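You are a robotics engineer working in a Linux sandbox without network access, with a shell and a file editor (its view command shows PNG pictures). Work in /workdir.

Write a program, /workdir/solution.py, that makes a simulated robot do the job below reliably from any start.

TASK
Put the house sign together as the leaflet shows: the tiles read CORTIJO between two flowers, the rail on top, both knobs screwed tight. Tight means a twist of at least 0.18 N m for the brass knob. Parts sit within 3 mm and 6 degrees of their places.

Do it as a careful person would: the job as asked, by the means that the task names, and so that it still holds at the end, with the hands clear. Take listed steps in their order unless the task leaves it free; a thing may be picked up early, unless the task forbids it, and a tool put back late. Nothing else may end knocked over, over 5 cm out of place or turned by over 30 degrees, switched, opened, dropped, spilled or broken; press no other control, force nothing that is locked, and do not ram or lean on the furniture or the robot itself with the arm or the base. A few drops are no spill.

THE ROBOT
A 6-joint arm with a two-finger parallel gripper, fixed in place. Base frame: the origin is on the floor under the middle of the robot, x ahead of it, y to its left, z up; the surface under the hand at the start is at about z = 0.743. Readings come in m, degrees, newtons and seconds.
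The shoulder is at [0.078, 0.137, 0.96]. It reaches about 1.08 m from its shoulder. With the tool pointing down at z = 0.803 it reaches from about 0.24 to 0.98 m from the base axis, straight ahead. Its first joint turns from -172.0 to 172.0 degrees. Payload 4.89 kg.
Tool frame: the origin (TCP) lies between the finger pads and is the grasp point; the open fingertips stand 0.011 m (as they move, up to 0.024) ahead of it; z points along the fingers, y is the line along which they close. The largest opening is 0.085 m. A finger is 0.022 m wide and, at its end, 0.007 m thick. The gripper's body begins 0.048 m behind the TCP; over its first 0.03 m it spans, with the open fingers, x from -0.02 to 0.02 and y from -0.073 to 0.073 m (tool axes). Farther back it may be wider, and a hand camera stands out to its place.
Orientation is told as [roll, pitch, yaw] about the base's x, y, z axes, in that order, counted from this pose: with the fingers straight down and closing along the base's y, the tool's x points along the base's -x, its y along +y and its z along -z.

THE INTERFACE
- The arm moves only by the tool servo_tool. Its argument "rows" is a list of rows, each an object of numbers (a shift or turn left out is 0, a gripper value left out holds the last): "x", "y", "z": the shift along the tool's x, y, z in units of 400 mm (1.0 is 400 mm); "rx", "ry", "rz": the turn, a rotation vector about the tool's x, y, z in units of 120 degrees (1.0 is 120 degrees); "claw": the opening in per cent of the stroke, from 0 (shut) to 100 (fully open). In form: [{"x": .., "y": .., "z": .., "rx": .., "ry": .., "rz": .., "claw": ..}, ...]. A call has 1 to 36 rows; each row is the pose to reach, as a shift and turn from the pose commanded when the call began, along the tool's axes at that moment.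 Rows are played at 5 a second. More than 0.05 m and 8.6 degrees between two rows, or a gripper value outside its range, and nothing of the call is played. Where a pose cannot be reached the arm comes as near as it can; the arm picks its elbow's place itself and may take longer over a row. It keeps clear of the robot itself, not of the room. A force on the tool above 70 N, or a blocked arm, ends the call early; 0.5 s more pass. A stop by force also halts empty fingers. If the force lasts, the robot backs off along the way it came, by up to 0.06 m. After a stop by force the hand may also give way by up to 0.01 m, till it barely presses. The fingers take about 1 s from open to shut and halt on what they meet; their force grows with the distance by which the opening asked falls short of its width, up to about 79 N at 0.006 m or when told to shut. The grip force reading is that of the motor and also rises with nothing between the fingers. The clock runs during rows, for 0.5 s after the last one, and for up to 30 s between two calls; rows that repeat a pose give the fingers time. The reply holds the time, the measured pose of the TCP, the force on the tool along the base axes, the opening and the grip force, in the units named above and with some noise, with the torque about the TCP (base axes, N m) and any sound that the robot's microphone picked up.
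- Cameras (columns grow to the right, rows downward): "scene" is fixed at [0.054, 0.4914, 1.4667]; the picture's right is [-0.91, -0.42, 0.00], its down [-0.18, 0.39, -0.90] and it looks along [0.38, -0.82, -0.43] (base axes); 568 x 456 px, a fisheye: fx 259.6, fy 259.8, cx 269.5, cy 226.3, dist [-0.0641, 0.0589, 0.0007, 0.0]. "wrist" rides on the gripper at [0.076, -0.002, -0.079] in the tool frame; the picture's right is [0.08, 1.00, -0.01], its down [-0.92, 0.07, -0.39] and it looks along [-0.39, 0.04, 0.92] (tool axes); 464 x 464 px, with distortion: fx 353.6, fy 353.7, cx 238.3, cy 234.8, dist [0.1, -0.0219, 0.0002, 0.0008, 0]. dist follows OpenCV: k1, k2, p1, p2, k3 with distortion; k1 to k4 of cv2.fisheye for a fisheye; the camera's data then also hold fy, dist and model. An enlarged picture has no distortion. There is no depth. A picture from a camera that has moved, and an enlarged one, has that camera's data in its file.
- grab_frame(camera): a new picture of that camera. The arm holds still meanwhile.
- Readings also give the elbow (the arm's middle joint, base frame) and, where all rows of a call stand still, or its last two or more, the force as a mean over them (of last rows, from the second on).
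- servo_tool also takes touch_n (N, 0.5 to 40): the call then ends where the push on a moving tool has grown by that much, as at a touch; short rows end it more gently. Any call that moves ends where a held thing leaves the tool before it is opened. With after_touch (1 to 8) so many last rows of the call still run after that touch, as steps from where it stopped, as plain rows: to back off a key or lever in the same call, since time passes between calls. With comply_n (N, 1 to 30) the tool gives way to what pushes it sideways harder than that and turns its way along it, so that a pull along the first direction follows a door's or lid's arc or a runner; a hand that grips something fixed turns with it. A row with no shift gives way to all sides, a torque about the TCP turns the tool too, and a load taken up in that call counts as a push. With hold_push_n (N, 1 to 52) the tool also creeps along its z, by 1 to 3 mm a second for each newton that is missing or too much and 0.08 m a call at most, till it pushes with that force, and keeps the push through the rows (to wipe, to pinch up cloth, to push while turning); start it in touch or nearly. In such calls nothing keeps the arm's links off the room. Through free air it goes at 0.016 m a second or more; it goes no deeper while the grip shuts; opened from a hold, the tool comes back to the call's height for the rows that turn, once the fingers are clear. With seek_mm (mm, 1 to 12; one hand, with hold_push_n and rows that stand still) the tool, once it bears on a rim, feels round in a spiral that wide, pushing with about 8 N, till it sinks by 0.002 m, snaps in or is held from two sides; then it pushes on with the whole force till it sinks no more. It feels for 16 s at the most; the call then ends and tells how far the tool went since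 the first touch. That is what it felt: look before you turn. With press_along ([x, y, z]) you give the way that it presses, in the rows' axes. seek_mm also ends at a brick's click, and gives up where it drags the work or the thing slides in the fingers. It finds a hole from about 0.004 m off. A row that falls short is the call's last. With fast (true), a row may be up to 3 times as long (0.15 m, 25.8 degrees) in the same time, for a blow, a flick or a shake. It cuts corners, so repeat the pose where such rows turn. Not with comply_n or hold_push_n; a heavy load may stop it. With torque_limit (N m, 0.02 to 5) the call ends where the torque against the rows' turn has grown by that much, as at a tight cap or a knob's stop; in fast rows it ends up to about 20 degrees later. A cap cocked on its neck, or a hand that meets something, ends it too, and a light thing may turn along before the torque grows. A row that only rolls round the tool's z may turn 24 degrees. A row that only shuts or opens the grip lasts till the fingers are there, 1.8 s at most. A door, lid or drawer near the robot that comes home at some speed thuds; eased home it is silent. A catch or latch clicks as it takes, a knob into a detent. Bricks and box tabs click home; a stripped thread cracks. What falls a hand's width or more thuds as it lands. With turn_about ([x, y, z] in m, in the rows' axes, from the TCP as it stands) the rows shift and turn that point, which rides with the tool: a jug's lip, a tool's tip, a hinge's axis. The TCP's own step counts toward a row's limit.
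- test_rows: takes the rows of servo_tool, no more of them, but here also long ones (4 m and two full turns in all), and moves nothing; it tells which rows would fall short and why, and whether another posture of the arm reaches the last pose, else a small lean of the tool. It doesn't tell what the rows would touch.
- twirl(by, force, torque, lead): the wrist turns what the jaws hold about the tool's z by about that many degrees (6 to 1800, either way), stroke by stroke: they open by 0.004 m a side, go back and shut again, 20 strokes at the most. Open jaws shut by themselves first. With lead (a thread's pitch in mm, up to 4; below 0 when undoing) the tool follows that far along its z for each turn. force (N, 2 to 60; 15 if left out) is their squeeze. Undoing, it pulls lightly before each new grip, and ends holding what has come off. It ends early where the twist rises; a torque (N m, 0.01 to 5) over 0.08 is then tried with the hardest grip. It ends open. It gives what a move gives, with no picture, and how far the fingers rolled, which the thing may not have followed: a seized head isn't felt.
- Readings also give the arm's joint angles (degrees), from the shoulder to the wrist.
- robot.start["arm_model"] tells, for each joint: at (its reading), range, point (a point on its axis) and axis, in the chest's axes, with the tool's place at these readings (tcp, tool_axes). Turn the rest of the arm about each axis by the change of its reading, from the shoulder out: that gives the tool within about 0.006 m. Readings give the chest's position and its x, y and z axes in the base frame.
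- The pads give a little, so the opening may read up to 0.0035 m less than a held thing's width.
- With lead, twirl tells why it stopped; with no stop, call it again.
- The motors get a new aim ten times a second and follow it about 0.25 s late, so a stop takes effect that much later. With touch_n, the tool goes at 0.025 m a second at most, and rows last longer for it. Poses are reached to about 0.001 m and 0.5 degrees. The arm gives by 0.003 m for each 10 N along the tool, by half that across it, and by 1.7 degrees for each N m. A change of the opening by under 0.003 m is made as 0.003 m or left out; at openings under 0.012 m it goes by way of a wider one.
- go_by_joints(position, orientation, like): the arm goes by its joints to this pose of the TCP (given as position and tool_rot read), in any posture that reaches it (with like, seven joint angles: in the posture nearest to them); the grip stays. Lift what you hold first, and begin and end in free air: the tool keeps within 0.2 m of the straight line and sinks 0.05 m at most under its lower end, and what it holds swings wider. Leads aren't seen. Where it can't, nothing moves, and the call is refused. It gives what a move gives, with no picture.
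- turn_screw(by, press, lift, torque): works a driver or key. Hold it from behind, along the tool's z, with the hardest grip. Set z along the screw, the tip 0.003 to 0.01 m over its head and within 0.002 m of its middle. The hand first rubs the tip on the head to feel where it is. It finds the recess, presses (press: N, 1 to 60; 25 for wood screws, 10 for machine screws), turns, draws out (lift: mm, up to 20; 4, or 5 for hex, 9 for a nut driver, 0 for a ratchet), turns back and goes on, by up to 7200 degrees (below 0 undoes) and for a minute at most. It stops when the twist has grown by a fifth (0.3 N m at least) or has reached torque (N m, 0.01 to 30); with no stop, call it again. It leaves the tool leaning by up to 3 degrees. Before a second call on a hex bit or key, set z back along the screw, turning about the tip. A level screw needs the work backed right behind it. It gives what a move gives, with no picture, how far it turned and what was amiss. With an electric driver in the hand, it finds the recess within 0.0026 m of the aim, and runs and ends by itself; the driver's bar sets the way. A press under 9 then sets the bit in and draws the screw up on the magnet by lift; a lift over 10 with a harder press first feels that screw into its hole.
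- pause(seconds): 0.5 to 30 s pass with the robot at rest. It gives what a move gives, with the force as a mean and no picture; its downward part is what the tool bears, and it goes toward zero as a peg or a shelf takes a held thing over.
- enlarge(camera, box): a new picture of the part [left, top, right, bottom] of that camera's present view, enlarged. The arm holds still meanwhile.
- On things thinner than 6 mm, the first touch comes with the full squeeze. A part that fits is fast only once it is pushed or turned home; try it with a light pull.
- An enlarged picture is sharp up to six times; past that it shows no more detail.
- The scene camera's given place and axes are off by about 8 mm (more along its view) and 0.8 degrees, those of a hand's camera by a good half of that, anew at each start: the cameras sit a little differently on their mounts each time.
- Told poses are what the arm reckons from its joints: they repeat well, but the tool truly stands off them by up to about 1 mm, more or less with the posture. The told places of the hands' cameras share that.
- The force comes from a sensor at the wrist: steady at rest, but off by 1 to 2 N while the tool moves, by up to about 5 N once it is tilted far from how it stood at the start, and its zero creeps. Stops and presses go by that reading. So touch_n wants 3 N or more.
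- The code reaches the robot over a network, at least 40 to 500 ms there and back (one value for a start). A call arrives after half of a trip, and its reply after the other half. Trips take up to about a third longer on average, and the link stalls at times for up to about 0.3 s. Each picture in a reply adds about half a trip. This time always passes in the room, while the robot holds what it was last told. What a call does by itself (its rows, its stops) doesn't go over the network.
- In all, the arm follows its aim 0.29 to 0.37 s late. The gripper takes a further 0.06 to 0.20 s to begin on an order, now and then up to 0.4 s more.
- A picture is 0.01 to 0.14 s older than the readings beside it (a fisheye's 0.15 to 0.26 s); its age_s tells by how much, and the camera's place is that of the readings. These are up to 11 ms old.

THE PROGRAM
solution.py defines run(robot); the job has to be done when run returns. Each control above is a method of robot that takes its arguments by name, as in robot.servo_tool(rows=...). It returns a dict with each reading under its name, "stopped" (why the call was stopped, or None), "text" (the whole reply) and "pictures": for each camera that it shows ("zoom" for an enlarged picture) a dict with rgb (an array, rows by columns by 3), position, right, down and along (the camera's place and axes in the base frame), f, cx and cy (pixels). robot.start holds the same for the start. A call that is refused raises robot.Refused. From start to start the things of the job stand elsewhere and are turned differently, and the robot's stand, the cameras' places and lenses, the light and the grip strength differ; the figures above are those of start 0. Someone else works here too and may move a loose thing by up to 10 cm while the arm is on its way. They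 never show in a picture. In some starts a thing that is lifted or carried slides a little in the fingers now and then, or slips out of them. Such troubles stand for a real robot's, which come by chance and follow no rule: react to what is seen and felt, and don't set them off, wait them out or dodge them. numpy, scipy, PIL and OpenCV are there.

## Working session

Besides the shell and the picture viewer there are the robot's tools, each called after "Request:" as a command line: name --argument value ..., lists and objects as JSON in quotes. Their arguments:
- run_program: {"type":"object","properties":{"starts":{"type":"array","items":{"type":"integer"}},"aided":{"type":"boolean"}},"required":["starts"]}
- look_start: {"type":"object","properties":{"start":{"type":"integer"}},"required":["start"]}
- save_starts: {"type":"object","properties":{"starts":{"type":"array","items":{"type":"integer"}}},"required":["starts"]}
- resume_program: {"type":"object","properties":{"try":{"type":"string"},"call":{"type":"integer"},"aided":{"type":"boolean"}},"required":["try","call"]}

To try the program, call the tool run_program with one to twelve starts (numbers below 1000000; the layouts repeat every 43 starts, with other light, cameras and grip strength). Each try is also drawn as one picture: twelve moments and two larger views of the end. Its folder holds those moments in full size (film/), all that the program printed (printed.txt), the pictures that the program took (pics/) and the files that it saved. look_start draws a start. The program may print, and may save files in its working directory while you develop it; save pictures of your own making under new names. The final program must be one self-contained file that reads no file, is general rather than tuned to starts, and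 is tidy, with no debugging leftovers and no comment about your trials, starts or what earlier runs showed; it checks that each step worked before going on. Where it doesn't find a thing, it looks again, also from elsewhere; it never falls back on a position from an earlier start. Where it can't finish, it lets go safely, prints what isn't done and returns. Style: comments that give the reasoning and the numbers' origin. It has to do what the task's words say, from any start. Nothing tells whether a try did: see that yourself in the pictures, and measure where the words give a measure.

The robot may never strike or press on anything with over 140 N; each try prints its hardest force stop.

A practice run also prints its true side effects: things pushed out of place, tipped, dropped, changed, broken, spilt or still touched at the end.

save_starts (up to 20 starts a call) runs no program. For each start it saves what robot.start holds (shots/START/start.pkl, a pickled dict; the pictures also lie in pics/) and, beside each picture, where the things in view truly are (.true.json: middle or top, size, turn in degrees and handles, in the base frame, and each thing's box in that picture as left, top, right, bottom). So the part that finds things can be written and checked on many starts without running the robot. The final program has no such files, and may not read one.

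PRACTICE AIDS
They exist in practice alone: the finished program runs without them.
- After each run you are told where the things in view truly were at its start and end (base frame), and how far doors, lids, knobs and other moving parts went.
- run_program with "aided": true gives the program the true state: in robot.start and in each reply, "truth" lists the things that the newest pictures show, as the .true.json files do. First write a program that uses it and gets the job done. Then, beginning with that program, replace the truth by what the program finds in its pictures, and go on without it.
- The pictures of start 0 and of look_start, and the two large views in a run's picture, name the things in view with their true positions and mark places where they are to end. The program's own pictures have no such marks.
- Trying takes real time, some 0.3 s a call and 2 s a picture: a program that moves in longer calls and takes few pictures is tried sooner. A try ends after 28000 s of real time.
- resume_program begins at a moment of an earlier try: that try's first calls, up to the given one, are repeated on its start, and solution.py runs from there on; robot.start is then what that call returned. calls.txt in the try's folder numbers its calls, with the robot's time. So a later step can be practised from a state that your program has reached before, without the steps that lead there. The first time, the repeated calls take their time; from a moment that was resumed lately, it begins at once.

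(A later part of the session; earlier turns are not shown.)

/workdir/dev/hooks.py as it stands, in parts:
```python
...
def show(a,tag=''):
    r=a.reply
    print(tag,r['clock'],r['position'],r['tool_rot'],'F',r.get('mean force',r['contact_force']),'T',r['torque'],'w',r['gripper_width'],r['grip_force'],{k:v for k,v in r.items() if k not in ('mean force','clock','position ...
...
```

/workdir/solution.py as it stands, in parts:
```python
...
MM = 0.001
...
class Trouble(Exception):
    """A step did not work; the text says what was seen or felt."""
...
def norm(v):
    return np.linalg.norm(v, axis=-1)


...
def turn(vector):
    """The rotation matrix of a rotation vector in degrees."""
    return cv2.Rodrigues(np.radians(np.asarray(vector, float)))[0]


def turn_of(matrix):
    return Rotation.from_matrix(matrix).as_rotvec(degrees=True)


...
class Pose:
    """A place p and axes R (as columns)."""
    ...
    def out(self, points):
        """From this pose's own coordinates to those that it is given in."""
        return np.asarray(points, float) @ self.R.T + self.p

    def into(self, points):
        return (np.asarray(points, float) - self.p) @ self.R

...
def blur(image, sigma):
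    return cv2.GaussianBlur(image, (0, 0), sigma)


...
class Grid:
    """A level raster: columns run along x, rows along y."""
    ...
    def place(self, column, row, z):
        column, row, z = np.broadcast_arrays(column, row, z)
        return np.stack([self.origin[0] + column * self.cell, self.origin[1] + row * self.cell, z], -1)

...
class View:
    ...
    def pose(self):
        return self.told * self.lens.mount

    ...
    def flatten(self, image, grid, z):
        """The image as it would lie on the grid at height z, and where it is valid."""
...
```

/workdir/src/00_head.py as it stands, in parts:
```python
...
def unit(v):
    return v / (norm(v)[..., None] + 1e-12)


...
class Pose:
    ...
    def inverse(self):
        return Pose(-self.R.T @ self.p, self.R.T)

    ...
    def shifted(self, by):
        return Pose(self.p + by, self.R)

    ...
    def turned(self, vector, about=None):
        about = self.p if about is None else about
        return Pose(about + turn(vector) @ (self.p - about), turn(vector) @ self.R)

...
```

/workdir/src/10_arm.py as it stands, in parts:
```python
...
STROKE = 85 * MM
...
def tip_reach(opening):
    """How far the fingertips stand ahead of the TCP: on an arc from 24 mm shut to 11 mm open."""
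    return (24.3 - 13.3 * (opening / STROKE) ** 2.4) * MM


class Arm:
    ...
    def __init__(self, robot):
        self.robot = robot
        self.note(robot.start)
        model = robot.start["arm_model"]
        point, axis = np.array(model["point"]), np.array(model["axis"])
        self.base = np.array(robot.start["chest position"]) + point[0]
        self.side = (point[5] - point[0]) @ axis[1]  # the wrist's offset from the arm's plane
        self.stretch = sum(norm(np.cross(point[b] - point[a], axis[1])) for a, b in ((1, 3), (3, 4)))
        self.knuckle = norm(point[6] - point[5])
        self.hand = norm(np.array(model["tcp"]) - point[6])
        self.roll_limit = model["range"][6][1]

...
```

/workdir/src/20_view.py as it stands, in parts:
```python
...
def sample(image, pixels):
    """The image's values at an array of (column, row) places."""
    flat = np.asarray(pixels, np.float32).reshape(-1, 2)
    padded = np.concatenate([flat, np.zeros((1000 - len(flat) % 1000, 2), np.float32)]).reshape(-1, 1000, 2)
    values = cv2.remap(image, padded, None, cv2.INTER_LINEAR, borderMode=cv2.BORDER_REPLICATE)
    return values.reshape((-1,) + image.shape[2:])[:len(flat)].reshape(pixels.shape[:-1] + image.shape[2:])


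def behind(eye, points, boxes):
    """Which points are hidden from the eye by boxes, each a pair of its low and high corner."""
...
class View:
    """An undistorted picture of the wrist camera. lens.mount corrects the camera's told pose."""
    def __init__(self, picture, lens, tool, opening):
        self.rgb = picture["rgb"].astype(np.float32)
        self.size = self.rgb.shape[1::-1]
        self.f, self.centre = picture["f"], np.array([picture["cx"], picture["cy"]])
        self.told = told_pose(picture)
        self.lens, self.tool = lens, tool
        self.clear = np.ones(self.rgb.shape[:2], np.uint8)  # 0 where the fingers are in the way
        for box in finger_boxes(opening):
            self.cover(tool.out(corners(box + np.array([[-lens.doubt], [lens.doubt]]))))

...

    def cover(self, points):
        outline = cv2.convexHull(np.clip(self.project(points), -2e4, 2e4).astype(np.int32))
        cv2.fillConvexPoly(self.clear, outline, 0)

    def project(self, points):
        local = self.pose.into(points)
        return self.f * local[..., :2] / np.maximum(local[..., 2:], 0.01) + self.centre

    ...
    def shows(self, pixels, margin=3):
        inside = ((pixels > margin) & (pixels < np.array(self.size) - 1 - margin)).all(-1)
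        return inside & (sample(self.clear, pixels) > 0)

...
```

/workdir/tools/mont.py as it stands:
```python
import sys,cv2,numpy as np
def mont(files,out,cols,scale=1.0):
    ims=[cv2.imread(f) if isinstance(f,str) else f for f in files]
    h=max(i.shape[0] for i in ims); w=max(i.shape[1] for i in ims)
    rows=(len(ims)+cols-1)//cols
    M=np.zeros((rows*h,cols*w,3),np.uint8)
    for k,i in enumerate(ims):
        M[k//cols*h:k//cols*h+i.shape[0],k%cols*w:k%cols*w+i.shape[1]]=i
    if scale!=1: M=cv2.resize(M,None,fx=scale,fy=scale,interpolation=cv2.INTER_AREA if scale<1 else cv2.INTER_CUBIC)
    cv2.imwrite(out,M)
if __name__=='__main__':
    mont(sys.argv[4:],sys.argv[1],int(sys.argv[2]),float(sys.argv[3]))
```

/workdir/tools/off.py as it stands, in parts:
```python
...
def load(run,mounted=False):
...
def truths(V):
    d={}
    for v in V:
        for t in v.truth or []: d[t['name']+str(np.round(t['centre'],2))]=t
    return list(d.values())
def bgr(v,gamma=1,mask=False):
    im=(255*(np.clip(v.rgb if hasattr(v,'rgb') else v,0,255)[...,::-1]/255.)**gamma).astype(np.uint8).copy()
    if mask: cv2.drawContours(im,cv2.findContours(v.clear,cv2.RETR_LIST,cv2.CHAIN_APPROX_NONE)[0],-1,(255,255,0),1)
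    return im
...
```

View /workdir/pics/m1.png

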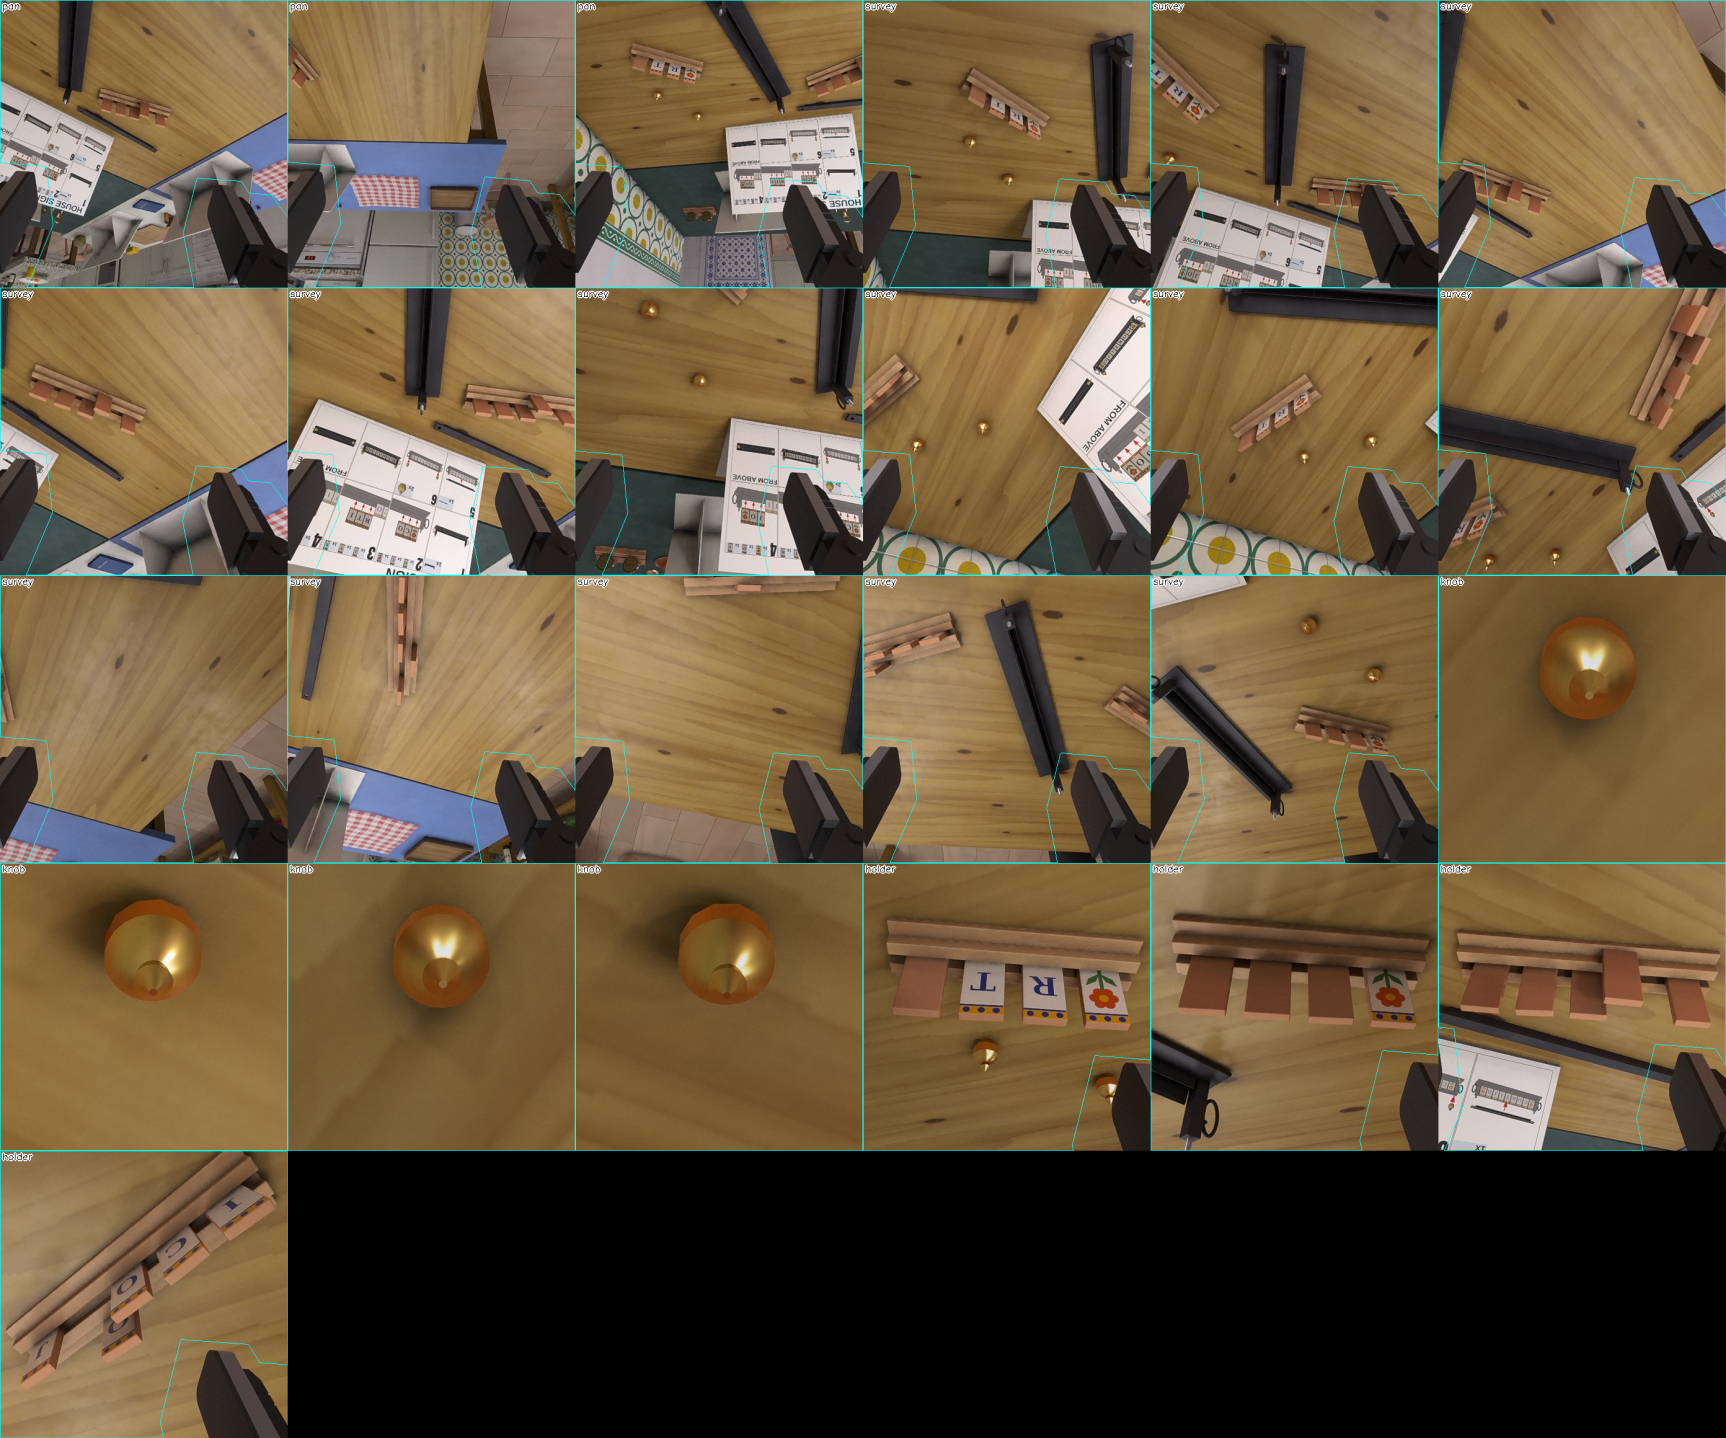

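View /workdir/pics/m2.png

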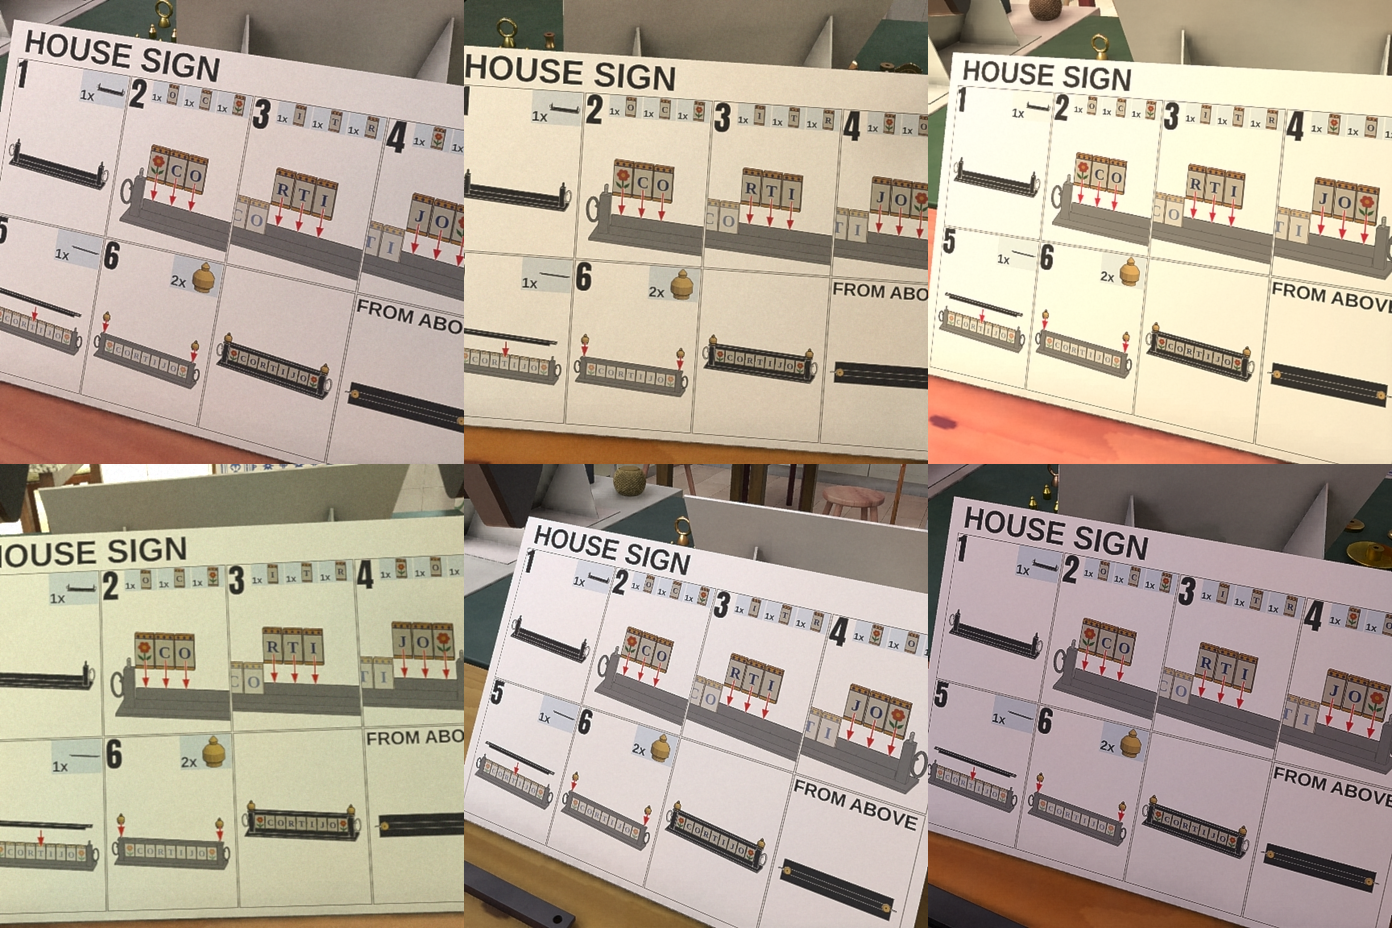

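```bash
cd /workdir
python3 - <<'E'
import re
s=open('src/10_arm.py').read()
s=s.replace('self.knuckle = norm(point[6] - point[5])','self.knuckle = abs((point[6] - point[5]) @ axis[5])')
s=s.replace('self.hand = norm(np.array(model["tcp"]) - point[6])','self.hand = (np.array(model["tcp"]) - point[5]) @ axis[6]')
open('src/10_arm.py','w').write(s)
E
cat > src/25_calib.py <<'E'

def grain(view, grid, z):
    """The fine pattern of the surface at height z, free of exposure and shading."""
    flat, valid = view.flatten(np.log(view.rgb.sum(2) + 30), grid, z)
    return blur(flat, 1.0) - blur(flat, 4.0), valid


def match_patch(first, second, column, row, half, search):
    """Where a patch of the first image lies in the second, and how firmly in each direction."""
    def cut(image, r):
        return image[row - r:row + r + 1, column - r:column + r + 1]

    scores = cv2.matchTemplate(cut(second, half + search), cut(first, half), cv2.TM_CCOEFF_NORMED)
    _, best, _, (u, v) = cv2.minMaxLoc(scores[1:-1, 1:-1])
    k = scores[v:v + 3, u:u + 3].astype(float)
    twist = (k[0, 2] + k[2, 0] - k[0, 0] - k[2, 2]) / 4
    bend, axes = np.linalg.eigh([[2 * best - k[1, 0] - k[1, 2], twist], [twist, 2 * best - k[0, 1] - k[2, 1]]])
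    if best < 0.7 or bend[1] < 0.05:
        return None
    slope = np.array([k[1, 2] - k[1, 0], k[2, 1] - k[0, 1]]) / 2
    fine = axes @ np.clip(slope @ axes / np.maximum(bend, 0.01), -1, 1)
    firmness = np.sqrt(np.clip(bend - 0.02, 0, 0.2) / 0.2)  # a grain line holds only across itself
    return np.array([column + u, row + v]) + 1 - search + fine, firmness[:, None] * axes.T


def calibrate(lens, views, centre, table):
    """Finds the camera's error on its mount, and the table's height, at which the wood grain of all
    views coincides. Returns that height and the misfit that is left."""
    grid = Grid(centre, 0.5, 1 * MM)
    eyes, axes = np.array([v.told.p for v in views]), np.array([v.told.R for v in views])

    def mount(x):
        return Pose(x[:3] * MM, turn(x[3:6] / 10))  # in mm and tenths of a degree, both off by about 5

    def landing(x, which, directions):
        eye = eyes[which] + axes[which] @ mount(x).p
        ray = np.einsum("nij,nj->ni", axes[which], directions @ mount(x).R.T)
        return (eye + ray * (table + x[6] * MM - eye[:, 2:]) / ray[:, 2:])[:, :2]

    def misfit(x, first, second, from_first, from_second, firmness):
        gap = (landing(x, first, from_first) - landing(x, second, from_second)) / MM
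        return np.append(np.einsum("nij,nj->ni", firmness, gap), x[:6] / 10)

    x = np.zeros(7)
    # The first search covers 1 cm of table height and 5 mm of mount error, seen from opposite sides.
    for half, search, tolerances in ((26, 24, (5, 1.5)), (18, 6, (0.7,)), (14, 3, (0.5,))):
        z = table + x[6] * MM
        layers = [grain(view, grid, z) for view in views]
        images = [np.clip(image, -0.04, 0.04) for image, _ in layers]  # so that things don't outweigh the grain
        usable = []
        for _, valid in layers:
            spots = np.zeros_like(valid)
            spots[60:-60:24, 60:-60:24] = True
            usable.append(spots & ndimage.minimum_filter(valid, 2 * half + 7))
        matches = []
        for i, j in zip(*np.triu_indices(len(views), 1)):
            for row, column in np.argwhere(usable[i] & usable[j]):
                found = match_patch(images[i], images[j], column, row, half, search)
                if found:
                    matches.append((i, j, views[i].pose.into(grid.place(column, row, z)),
                                    views[j].pose.into(grid.place(*found[0], z)), found[1]))
        if len(matches) < 50:
            raise Trouble("the views of the table have too little in common to check the camera")
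        data = [np.array(part) for part in zip(*matches)]
        for tolerance in tolerances:
            x = least_squares(misfit, x, loss="cauchy", f_scale=tolerance, args=data).x
        lens.mount = mount(x)
    lens.doubt = 1 * MM
    return table + x[6] * MM, np.median(abs(misfit(x, *data)[1:-6:2])) * MM

E
python3 - <<'E'
import sys; sys.path.insert(0,'tools')
from off import *
M={}
for n in (0,2,4,6,10,16):
    a,L,V=load(f'runs/008_start{n}'); f=[t for t in truths(V) if 'frame' in t['name']][0]
    S=[v for v in V if v.tag=='survey']
    for sub in (S[::2]+S[-1:],S[1::2]+S[-2:-1],S):
        L.mount=Pose(); t=time.time()
        z,e=calibrate(L,sub,f['centre'],0.74); print(n,len(sub),'%.1f'%(z*1000),f['foot_top_z'][0],'%.2f'%(e*1000),L.mount.p*1000,turn_of(L.mount.R),'tcp shift',((L.bracket*L.mount).out(L.bracket.into([0,0,.04]))-[0,0,.04])*1000,'%.1fs'%(time.time()-t))
    M[n]=(L.mount.p,L.mount.R,z)
pickle.dump(M,open('tools/M008.pkl','wb'))
E
```

```text
0 8 740.8 0.743 0.29 [ 1.68 -2.91  7.19] [-0.01  0.37 -0.8 ] tcp shift [-0.01  3.    7.72] 5.7s
0 8 740.9 0.743 0.32 [ 2.66 -1.26  6.36] [ 0.18  0.24 -0.72] tcp shift [-0.74  3.65  6.55] 5.6s
0 14 742.8 0.743 0.31 [ 2.32 -1.43  5.05] [ 0.06  0.27 -0.74] tcp shift [-0.35  3.35  5.26] 19.0s
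2 8 741.3 0.743 0.20 [4.64 1.49 3.93] [ 0.13  0.25 -0.  ] tcp shift [-2.72  5.    3.51] 6.3s
2 8 743.8 0.743 0.17 [4.63 2.78 1.57] [0.14 0.23 0.01] tcp shift [-2.94  5.11  0.85] 5.5s
2 14 743.0 0.743 0.19 [4.62 2.27 2.4 ] [0.13 0.23 0.02] tcp shift [-2.83  5.03  1.79] 16.1s
4 8 741.5 0.74 0.20 [-1.31  1.27 -1.72] [ 0.22 -0.01  0.3 ] tcp shift [ 0.16 -1.55 -1.68] 5.5s
4 8 738.8 0.74 0.14 [-1.76  0.19 -0.29] [0.26 0.02 0.32] tcp shift [ 0.55 -1.82  0.16] 4.7s
4 14 741.0 0.74 0.21 [-1.41  0.88 -1.43] [0.21 0.   0.29] tcp shift [ 0.36 -1.57 -1.26] 13.4s
6 8 731.6 0.735 0.32 [ 1.05 -1.75  5.69] [ 0.17 -0.2   0.32] tcp shift [-0.97  0.64  6.04] 3.9s
6 8 737.4 0.735 0.20 [2.4  1.86 1.57] [ 0.2  -0.33  0.25] tcp shift [-2.01  1.45  0.67] 3.7s
6 14 733.9 0.735 0.23 [ 1.72 -0.14  3.95] [ 0.19 -0.3   0.34] tcp shift [-1.47  0.96  3.75] 10.2s
10 8 730.2 0.731 0.38 [-1.53  9.06 -1.04] [-0.27  0.02  0.43] tcp shift [-8.05 -0.89 -5.58] 5.1s
10 8 729.7 0.731 0.21 [-3.37 10.1  -0.92] [-0.12  0.27  0.53] tcp shift [-8.84 -2.04 -5.68] 5.2s
10 14 729.5 0.731 0.36 [-1.95  8.55 -0.87] [-0.28  0.1   0.43] tcp shift [-7.75 -1.13 -5.19] 16.7s
16 8 737.9 0.735 0.14 [ 0.51  3.01 -1.31] [-0.06  0.26 -0.46] tcp shift [-2.4   1.51 -2.33] 4.3s
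16 8 735.2 0.735 0.17 [0.21 1.22 1.09] [-0.13  0.31 -0.47] tcp shift [-1.73  1.22  0.44] 4.9s
16 14 736.5 0.735 0.17 [0.39 2.19 0.08] [-0.09  0.29 -0.49] tcp shift [-2.18  1.43 -0.78] 15.4s
```

```bash
cd /workdir; cat > src/30_fit.py <<'E'

# ---------------------------------------------------------------- fitting shapes to edges

def box(x, y, z):
    """A box from three ranges in mm; a single number means plus and minus that much."""
    return np.array([sorted(span) if np.ndim(span) else (-span, span) for span in (x, y, z)], float).T * MM


def strokes(lines, spacing):
    """Points along straight lines, clear of their ends, and the lines' directions there."""
    points, tangents = [], []
    for a, b in lines:
        count = max(2, int(norm(b - a) / spacing))
        points.append(a + np.outer((np.arange(count) + 0.75) / (count + 0.5), b - a))
        tangents.append(np.tile(unit(b - a), (count, 1)))
    return np.concatenate(points), np.concatenate(tangents)


def box_lines(solid, foot=True):
    ends = corners(solid)
    return [(ends[i], ends[i | bit]) for i in range(8) for bit in (1, 2, 4)
            if not i & bit and (foot or (i | bit) & 1)]


def ring(centre, radius, count):
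    angle = np.arange(count) * 2 * np.pi / count
    spokes = np.column_stack([np.cos(angle), np.sin(angle), np.zeros(count)])
    return centre + radius * spokes, np.cross(Z, spokes)


def joined(*parts):
    return tuple(np.concatenate(column) for column in zip(*parts))


class Shape:
    """Boxes that fill and hide space, and edges that show, at nominal size."""

    def __init__(self, boxes, edges):
        self.boxes = np.array(boxes)
        self.points, self.tangents = edges

    def edges(self, eye):
        core = self.boxes + np.array([[0.3 * MM], [-0.3 * MM]])
        shown = ~behind(eye, self.points, core)
        return self.points[shown], self.tangents[shown]


class Thing:
    def __init__(self, shape, pose, scale, name=None):
        self.shape, self.pose, self.scale, self.name = shape, pose, scale, name
        self.match = 0.0  # the share of its edges that the last fit found

    def moved(self, pose):
        return Thing(self.shape, pose, self.scale, self.name)

    def out(self, points):
        return self.pose.out(self.scale * np.asarray(points))

    def into(self, points):
        return self.pose.into(points) / self.scale

    def corners(self):
        return self.out(np.concatenate([corners(solid) for solid in self.shape.boxes]))

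    def hides(self, eye, points):
        return behind(self.into(eye), self.into(points), self.shape.boxes + np.array([[-0.5 * MM], [0.5 * MM]]))

    def distance(self, points):
        local = self.into(points)[..., None, :]
        outside = np.maximum(self.shape.boxes[:, 0] - local, local - self.shape.boxes[:, 1])
        return self.scale * (norm(np.maximum(outside, 0)) + np.minimum(outside.max(-1), 0)).min(-1)


class Probes:
    """Short scans across each edge of a thing that the views should show. Each gives, over
    the offset from the expected place, how strong an edge the picture has there (0 to 1)."""
    STEPS = np.linspace(-1, 1, 41)

    def __init__(self, thing, views, reach, others=()):
        parts = [self.scan(thing, view, reach, others) for view in views]
        parts = [part for part in parts if part]
        self.count = sum(len(part[0]) for part in parts)
        if parts:
            self.points, self.normals, self.reach, self.pixel, self.strength = joined(*parts)

    def scan(self, thing, view, reach, others):
        eye = view.pose.p
        points, tangents = thing.shape.edges(thing.into(eye))
        points, tangents = thing.out(points), tangents @ thing.pose.R.T
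        normals = np.cross(unit(points - eye), tangents)
        keep = (norm(normals) > 0.15) & view.shows(view.project(points), 5)
        for other in others:
            keep[keep] = ~other.hides(eye, points[keep])
        if not keep.any():
            return None
        points, tangents, normals = points[keep], tangents[keep], unit(normals[keep])
        pixel = norm(points - eye) / view.f
        reach = np.maximum(reach, 3 * pixel)
        across = points[:, None] + (reach[:, None] * self.STEPS)[..., None] * normals[:, None]
        colours = sum(sample(view.smooth(np.median(reach / pixel) / 20),
                             view.project(across + (along * pixel[:, None] * tangents)[:, None]))
                      for along in (-2, -0.7, 0.7, 2)) / 4
        # The change of colour over about a pixel, against the brightness there; 4 % counts as half an edge.
        change = norm(np.gradient(colours, axis=1)) * np.maximum(20 * pixel / reach, 1)[:, None]
        change = ndimage.gaussian_filter1d(change, 1.0, axis=1, mode="nearest")
        change /= norm(colours).mean(1, keepdims=True) + 40
        return points, normals, reach, pixel, change / (change + 0.04)

    def at(self, offsets):
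        index = np.clip(np.rint(20 + 20 * offsets / self.reach).astype(int), 0, 40)
        return self.strength[np.arange(self.count), index]

    def peaks(self, expected, spread):
        """For each scan the best edge near the expected offset: its offset and strength."""
        s = self.strength
        left, middle, right = s[:, :-2], s[:, 1:-1], s[:, 2:]
        fine = np.clip((right - left) / np.maximum(2 * (2 * middle - left - right), 1e-9), -0.5, 0.5)
        offsets = (self.STEPS[1:-1] + fine / 20) * self.reach[:, None]
        height = middle * ((middle >= left) & (middle > right))
        best = np.argmax(height / (1 + ((offsets - expected[:, None]) / spread[:, None]) ** 2), axis=1)
        rows = np.arange(self.count)
        return offsets[rows, best], height[rows, best]

    def tolerance(self):
        return np.hypot(0.4 * MM, 0.7 * self.pixel)  # bevels and the arm's error, and the picture's blur

    def match(self):
        if self.count < 6:
            return 0.0
        offsets, height = self.peaks(np.zeros(self.count), self.tolerance())
        return np.mean(np.minimum(height / 0.4, 1) * np.exp(-0.5 * (offsets / self.tolerance()) ** 2))


# How freely a fit may change a thing: shifts along (mm) and turns about (degrees) the given axes, scale.
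ON_TABLE = (10, 10, 0, 0, 0, 10, 0)
AT_ANY_HEIGHT = (10, 10, 3, 0, 0, 10, 0)


def fit(thing, views, reaches, freedom=ON_TABLE, others=(), axes=np.eye(3)):
    """Moves the thing so that its edges meet those in the views, looking less far (mm) in each round."""
    units = np.array([MM] * 3 + [np.radians(1)] * 3 + [1])
    free = np.flatnonzero(freedom)
    slack = (np.array(freedom) * units)[free]
    others = [other for other in others if other is not thing]
    total = np.zeros(len(free))
    for reach in reaches:
        probes = Probes(thing, views, reach * MM, others)
        if probes.count < 6:
            break
        levers = probes.points - thing.pose.p
        effect = np.column_stack([probes.normals @ axes, np.cross(levers, probes.normals) @ axes,
                                  (levers * probes.normals).sum(1)])[:, free]
        # Begin at the best of many moves within reach, lest the nearest wrong edge capture the fit.
        span = np.minimum(slack, 0.8 * reach * MM / (abs(effect).max(0) + 1e-9))
        trials = np.random.default_rng(0).uniform(-1, 1, (600, len(free))) * span
        trials *= np.linspace(0, 1, len(trials))[:, None] ** 0.3
        move = trials[np.argmax(probes.at(trials @ effect.T) @ (1 / probes.tolerance()))]
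        for widen in (0.25, 0.15, 0.1, 0.05):
            spread = probes.tolerance() + widen * reach * MM
            offsets, height = probes.peaks(effect @ move, 1.5 * spread)
            weight = height ** 2 / (spread ** 2 + (offsets - effect @ move) ** 2)
            move = np.linalg.solve((effect.T * weight) @ effect + np.diag(slack ** -2.0),
                                   (effect.T * weight) @ offsets - total / slack ** 2)
        total += move
        change = np.zeros(7)
        change[free] = move
        thing.pose = thing.pose.turned(axes @ np.degrees(change[3:6])).shifted(axes @ change[:3])
        thing.scale *= 1 + change[6]
    thing.match = Probes(thing, views, 1.5 * MM, others).match()
    return thing

E
python3 - <<'E'
s=open('src/20_view.py').read()
s=s.replace('''    def cover(self''','''    def smooth(self, sigma):
        sigma = max(0.7, round(0.6 * sigma))
        if sigma not in self.smoothed:
            self.smoothed[sigma] = blur(self.rgb, sigma)
        return self.smoothed[sigma]

    def cover(self''')
s=s.replace("self.lens, self.tool = lens, tool","self.lens, self.tool, self.smoothed = lens, tool, {}")
open('src/20_view.py','w').write(s)
E
cat >> tools/off.py <<'E'
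def draw(v,things,k=1,gamma=1,crop=None,col=(0,255,0)):
    im=cv2.resize(bgr(v,gamma),None,fx=k,fy=k,interpolation=cv2.INTER_CUBIC)
    for t in things:
        P,_=t.shape.edges(t.into(v.pose.p))
        for u in v.project(t.out(P)):
            if abs(u).max()<1e4: cv2.circle(im,tuple(np.rint(((u+.5)*k-.5)*8).astype(int)),9,col,-1,cv2.LINE_AA,3)
    return im
def load8(n):
    a,L,V=load(f'runs/008_start{n}'); p,R,z=pickle.load(open('tools/M008.pkl','rb'))[n]; L.mount=Pose(p,R); return a,L,V,z
E
python3 - <<'E'
import sys; sys.path.insert(0,'tools')
from off import *
ims=[]
for n in (0,2,4,6,10,16):
    a,L,V,z=load8(n)
    S=[v for v in V if v.tag=='survey']
    h=S[0].opening/2/MM
    B=[box(11,(k*h,k*(h+7)),(-26,11)) for k in (-1,1)]
    lines=[(np.array([x0,k*h,z0])*MM,np.array([x1,k*h,z1])*MM) for k in (-1,1) for x0,z0,x1,z1 in ((-11,-24,-11,9),(11,-24,11,9),(-9,11,9,11))]
    sh=Shape(B,strokes(lines,2*MM))
    v=S[0]; v.rgb=np.mean([s.rgb for s in S],0).astype(np.float32); v.clear[:]=1
    t=fit(Thing(sh,v.tool,1),[v],(4,2,1),(5,5,5,0,0,0,0))
    print(n,h,(v.tool.inverse()*t.pose).p*1000,t.match)
    ims.append(draw(v,[t],2,0.6)[500:])
mont(ims,'pics/m1.png',2)
E
```

```text
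0 42.65 [ 2.91  0.8  -0.46] 0.6804635865472147
2 42.65 [ 2.28  0.37 -0.23] 0.7127329419577302
4 42.55 [ 2.17  0.37 -1.28] 0.682717755991164
6 42.55 [ 0.68 -0.33  1.38] 0.9838348908431901
10 42.6 [0.48 0.78 1.28] 0.991529244781176
16 42.65 [ 1.5   0.09 -1.28] 0.7000161558356046
```

View /workdir/pics/m1.png

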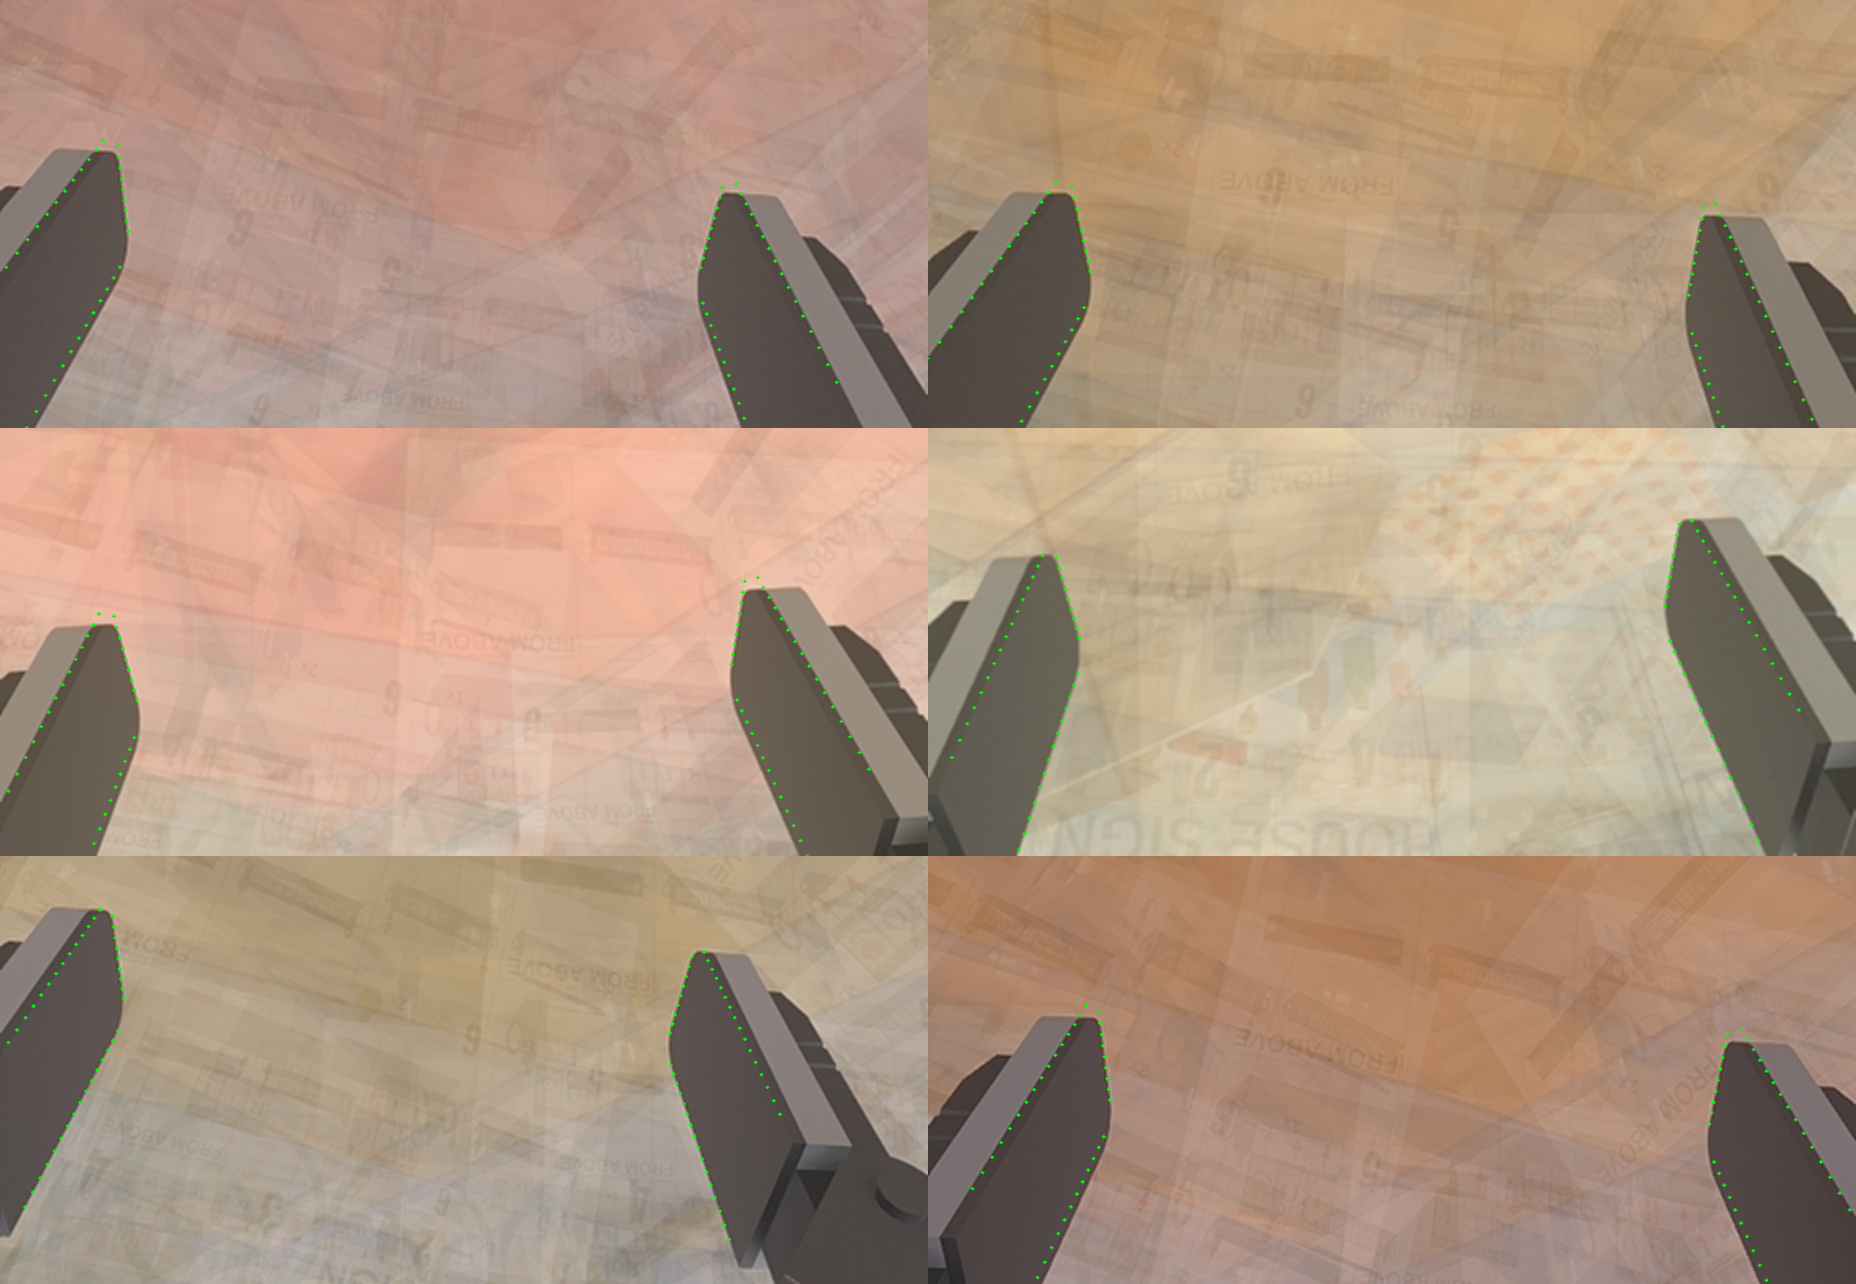

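```bash
cd /workdir; python3 - <<'E'
import sys; sys.path.insert(0,'tools')
from off import *
D=[]
for n in (0,2,4,6,10,16):
    a,L,V,z=load8(n)
    S=[v for v in V if v.tag=='survey']
    v=S[0]; v.rgb=np.mean([s.rgb for s in S],0).astype(np.float32); v.clear[:]=1
    D.append((n,v,z))
def shape(h,c):
    w,tip,pad,th,tip2=c
    lines=[(np.array([x0,k*(h+y0),z0])*MM,np.array([x1,k*(h+y1),z1])*MM) for k in (-1,1) for x0,y0,z0,x1,y1,z1 in ((-w,0,-20,-w,0,8),(11,pad,-20,11,pad,9),(11,th,-20,11,th,9),(-8,0,tip,8,0,tip),(11,1.5,tip2,11,7,tip2))]
    return Shape([box(1,1,1)],strokes(lines,1.5*MM))
c=np.array([11,11,1.3,7.5,11.])
for it in range(4):
    rows=[];rhs=[]
    for i,(n,v,z) in enumerate(D):
        h=v.opening/2/MM
        t=fit(Thing(shape(h,c),v.tool,1),[v],(6,3,1.5,1),(5,5,5,0,0,0,0))
        if it in(0,3):print(n,(v.tool.inverse()*t.pose).p*1000,'%.2f'%t.match,'z',z)
        P=Probes(t,[v],1*MM); o,hh=P.peaks(np.zeros(P.count),P.tolerance())
        J=np.zeros((P.count,5+18)); J[:,5+3*i:8+3*i]=P.normals
        allp=t.out(shape(h,c).points); idx=[np.argmin(norm(allp-p)) for p in P.points]
        for k in range(5): J[:,k]=((t.out(shape(h,c+np.eye(5)[k]).points)-allp)[idx]*P.normals).sum(1)/MM
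        rows.append(J*hh[:,None]);rhs.append(o/MM*hh)
    A=np.concatenate(rows+[np.eye(23)[1:2]*100,np.eye(23)[:5]*.3]);b=np.concatenate(rhs+[np.zeros(6)]);x=np.linalg.lstsq(A,b,rcond=None)[0];c+=x[:5];print(c,np.std(b),np.std(A@x-b))
E
```

```text
0 [ 1.03  0.69 -0.42] 0.81 z 0.7427793844389764
2 [ 0.27  0.16 -0.15] 0.78 z 0.742958664764546
4 [ 0.09  0.3  -1.22] 0.80 z 0.7409684698734641
6 [ 0.62 -0.35  1.42] 0.81 z 0.7338674434203678
10 [0.48 0.76 1.35] 0.82 z 0.729470926257902
16 [-0.4   0.14 -1.28] 0.81 z 0.7365147649576247
[11.08 11.    1.4   6.61 10.89] 0.2806285881516976 0.1299938234167933
[10.94 11.    1.49  6.53 10.99] 0.076269600547529 0.05884877125334473
[10.91 11.    1.51  6.55 11.11] 0.0546783875615816 0.054440701430664144
0 [ 1.07  0.75 -0.42] 0.96 z 0.7427793844389764
2 [ 0.21  0.18 -0.14] 0.96 z 0.742958664764546
4 [ 0.01  0.34 -1.22] 0.95 z 0.7409684698734641
6 [ 0.56 -0.32  1.41] 0.97 z 0.7338674434203678
10 [0.4  0.79 1.36] 0.96 z 0.729470926257902
16 [-0.51  0.1  -1.28] 0.97 z 0.7365147649576247
[10.86 11.    1.54  6.58 11.12] 0.0520781134396704 0.05186765255525519
```

```bash
cd /workdir; mv src/25_calib.py src/35_calib.py; python3 - <<'E'
s=open('src/35_calib.py').read()
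i=s.index('def calibrate')
s=s[:i]+'''def match_grain(views, grid, z, half, search):
    """Patches of the table, 24 mm apart, each followed from one view that shows it to the next."""
    layers = [grain(view, grid, z) for view in views]
    images = [np.clip(image, -0.04, 0.04) for image, _ in layers]  # so that things don't outweigh the grain
    reach, matches = half + 3, []
    for row in range(60, grid.count - 60, 24):
        for column in range(60, grid.count - 60, 24):
            showing = [i for i, (_, valid) in enumerate(layers)
                       if valid[row - reach:row + reach + 1:reach, column - reach:column + reach + 1:reach].all()]
            for i, j in zip(showing, showing[1:] + showing[:1]):
                found = i != j and match_patch(images[i], images[j], column, row, half, search)
                if found:
                    matches.append((i, j, views[i].pose.into(grid.place(column, row, z)),
                                    views[j].pose.into(grid.place(*found[0], z)), found[1]))
    if len(matches) < 50:
        raise Trouble("the views of the table have too little in common to check the camera")
    return [np.array(part) for part in zip(*matches)]


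def seen_tcp(views):
    """Where the open fingers put the TCP, in the camera's axes. In the mean of many views they
    alone stay sharp. A finger is 22 mm wide and 6.5 mm thick, 1.5 mm of that being its pad."""
    mean = views[0].repainted(np.mean([view.rgb for view in views], axis=0))
    half, tip = mean.opening / 2 / MM, tip_reach(STROKE) / MM
    lines = [((-11, 0, -20), (-11, 0, 8)), ((11, 1.5, -20), (11, 1.5, 9)), ((11, 6.5, -20), (11, 6.5, 9)),
             ((-8, 0, tip), (8, 0, tip)), ((11, 1.5, tip), (11, 6.5, tip))]
    lines = (np.array(lines) + half * Y) * MM
    shape = Shape([box(1, 1, 1)], strokes([*lines, *(lines * [1, -1, 1])], 1.5 * MM))
    fingers = max((fit(Thing(shape, mean.tool * Pose((x * MM, 0, z * MM)), 1.0), [mean], (9, 5, 3, 1.5, 1),
                       (8, 8, 8, 0, 0, 0, 0)) for x in (-6, 0, 6) for z in (-6, 0, 6)), key=lambda t: t.match)
    if fingers.match < 0.6:
        raise Trouble("the fingers can't be made out in the wrist camera")
    return mean.pose.into(fingers.pose.p)


def calibrate(lens, views, centre, table):
    """Finds the camera's error on its mount and the table's height: the fingers must appear where
    they are, and the wood grain of all views must coincide. Returns that height."""
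    grid = Grid(centre, 0.5, 1 * MM)
    eyes, axes = np.array([v.told.p for v in views]), np.array([v.told.R for v in views])

    def mount(x):
        return Pose(x[:3] * MM, turn(x[3:6] / 10))  # in mm and tenths of a degree, both off by about 5

    def landing(x, which, directions):
        eye = eyes[which] + axes[which] @ mount(x).p
        ray = np.einsum("nij,nj->ni", axes[which], directions @ mount(x).R.T)
        return (eye + ray * (table + x[6] * MM - eye[:, 2:]) / ray[:, 2:])[:, :2]

    def misfit(x, tolerance, tcp, first, second, from_first, from_second, firmness):
        gap = np.einsum("nij,nj->ni", firmness, landing(x, first, from_first) - landing(x, second, from_second))
        gap = np.sign(gap) * tolerance * np.sqrt(np.log1p((gap / MM / tolerance) ** 2))  # spares wrong matches
        return np.concatenate([gap.ravel(), 50 * (lens.bracket * mount(x)).out(tcp) / MM, x[:6] / 10])

    x = np.zeros(7)
    x[:3] = (lens.bracket.into(np.zeros(3)) - seen_tcp(views)) / MM
    # The first search covers 1 cm of table height and a degree of the mount, seen from opposite sides.
    for half, search, tolerances in ((26, 24, (5, 1.5)), (18, 6, (0.7,)), (14, 3, (0.5,))):
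        lens.mount = mount(x)
        data = [seen_tcp(views), *match_grain(views, grid, table + x[6] * MM, half, search)]
        for tolerance in tolerances:
            x = least_squares(misfit, x, args=(tolerance, *data), max_nfev=25, ftol=1e-5).x
    lens.mount, lens.doubt = mount(x), 1 * MM
    return table + x[6] * MM

'''
open('src/35_calib.py','w').write(s)
s=open('src/20_view.py').read()
s=s.replace('''        self.rgb = picture["rgb"].astype(np.float32)
''','''        self.picture, self.lens, self.tool, self.opening = picture, lens, tool, opening
        self.rgb, self.smoothed = picture["rgb"].astype(np.float32), {}
''').replace('''        self.lens, self.tool, self.smoothed = lens, tool, {}
''','')
s=s.replace('''    def smooth(self''','''    def repainted(self, rgb):
        """The same view with other pixels, and with the fingers not masked."""
        view = View({**self.picture, "rgb": rgb}, self.lens, self.tool, self.opening)
        view.clear[:] = 1
        return view

    def smooth(self''')
open('src/20_view.py','w').write(s)
E
python3 - <<'E'
import sys; sys.path.insert(0,'tools')
from off import *
M={}
for n in (0,2,4,6,10,16):
    a,L,V=load(f'runs/008_start{n}'); f=[t for t in truths(V) if 'frame' in t['name']][0]
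    S=[v for v in V if v.tag=='survey']
    for sub,z0 in ((S[::2]+S[-1:],0.73),(S[1::2]+S[-2:-1],0.75),(S,0.74)):
        L.mount=Pose(); t=time.time()
        z=calibrate(L,sub,f['centre'],z0); print(n,len(sub),'%.1f'%(z*1000),f['foot_top_z'][0],L.mount.p*1000,turn_of(L.mount.R),'%.1fs'%(time.time()-t))
    M[n]=(L.mount.p,L.mount.R,z)
pickle.dump(M,open('tools/M008.pkl','wb'))
E
```

```text
0 8 742.4 0.743 [ 1.43 -0.9   5.64] [ 0.13  0.38 -0.74] 5.1s
0 8 741.7 0.743 [ 1.5  -0.8   5.62] [ 0.19  0.37 -0.69] 5.4s
0 14 742.4 0.743 [ 1.48 -0.9   5.64] [ 0.13  0.36 -0.73] 10.1s
2 8 742.7 0.743 [4.47 2.17 2.78] [0.13 0.24 0.03] 5.6s
2 8 742.3 0.743 [4.4  2.22 2.71] [0.16 0.26 0.03] 4.7s
2 14 742.7 0.743 [4.45 2.17 2.77] [0.13 0.25 0.03] 10.8s
4 8 740.4 0.74 [-1.63  0.41 -0.6 ] [0.19 0.02 0.29] 5.4s
4 8 739.3 0.74 [-1.61  0.52 -0.66] [0.26 0.01 0.31] 5.0s
4 14 740.2 0.74 [-1.66  0.41 -0.6 ] [0.2  0.03 0.28] 9.1s
6 8 734.6 0.735 [1.72 1.25 3.37] [ 0.28 -0.3   0.33] 4.4s
6 8 734.6 0.735 [1.51 1.33 3.33] [ 0.3  -0.24  0.23] 4.2s
6 14 734.8 0.735 [1.65 1.25 3.36] [ 0.28 -0.27  0.31] 7.5s
10 8 730.9 0.731 [-2.47  9.42 -1.99] [-0.26  0.1   0.49] 5.8s
10 8 730.7 0.731 [-2.63  9.44 -2.01] [-0.25  0.19  0.54] 5.5s
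10 14 730.8 0.731 [-2.67  9.39 -2.01] [-0.26  0.18  0.46] 9.5s
16 8 735.3 0.735 [0.45 1.33 1.16] [-0.13  0.31 -0.51] 5.1s
16 8 735.1 0.735 [0.58 1.29 1.21] [-0.12  0.27 -0.48] 5.1s
16 14 735.4 0.735 [0.49 1.3  1.2 ] [-0.13  0.29 -0.5 ] 8.6s
```

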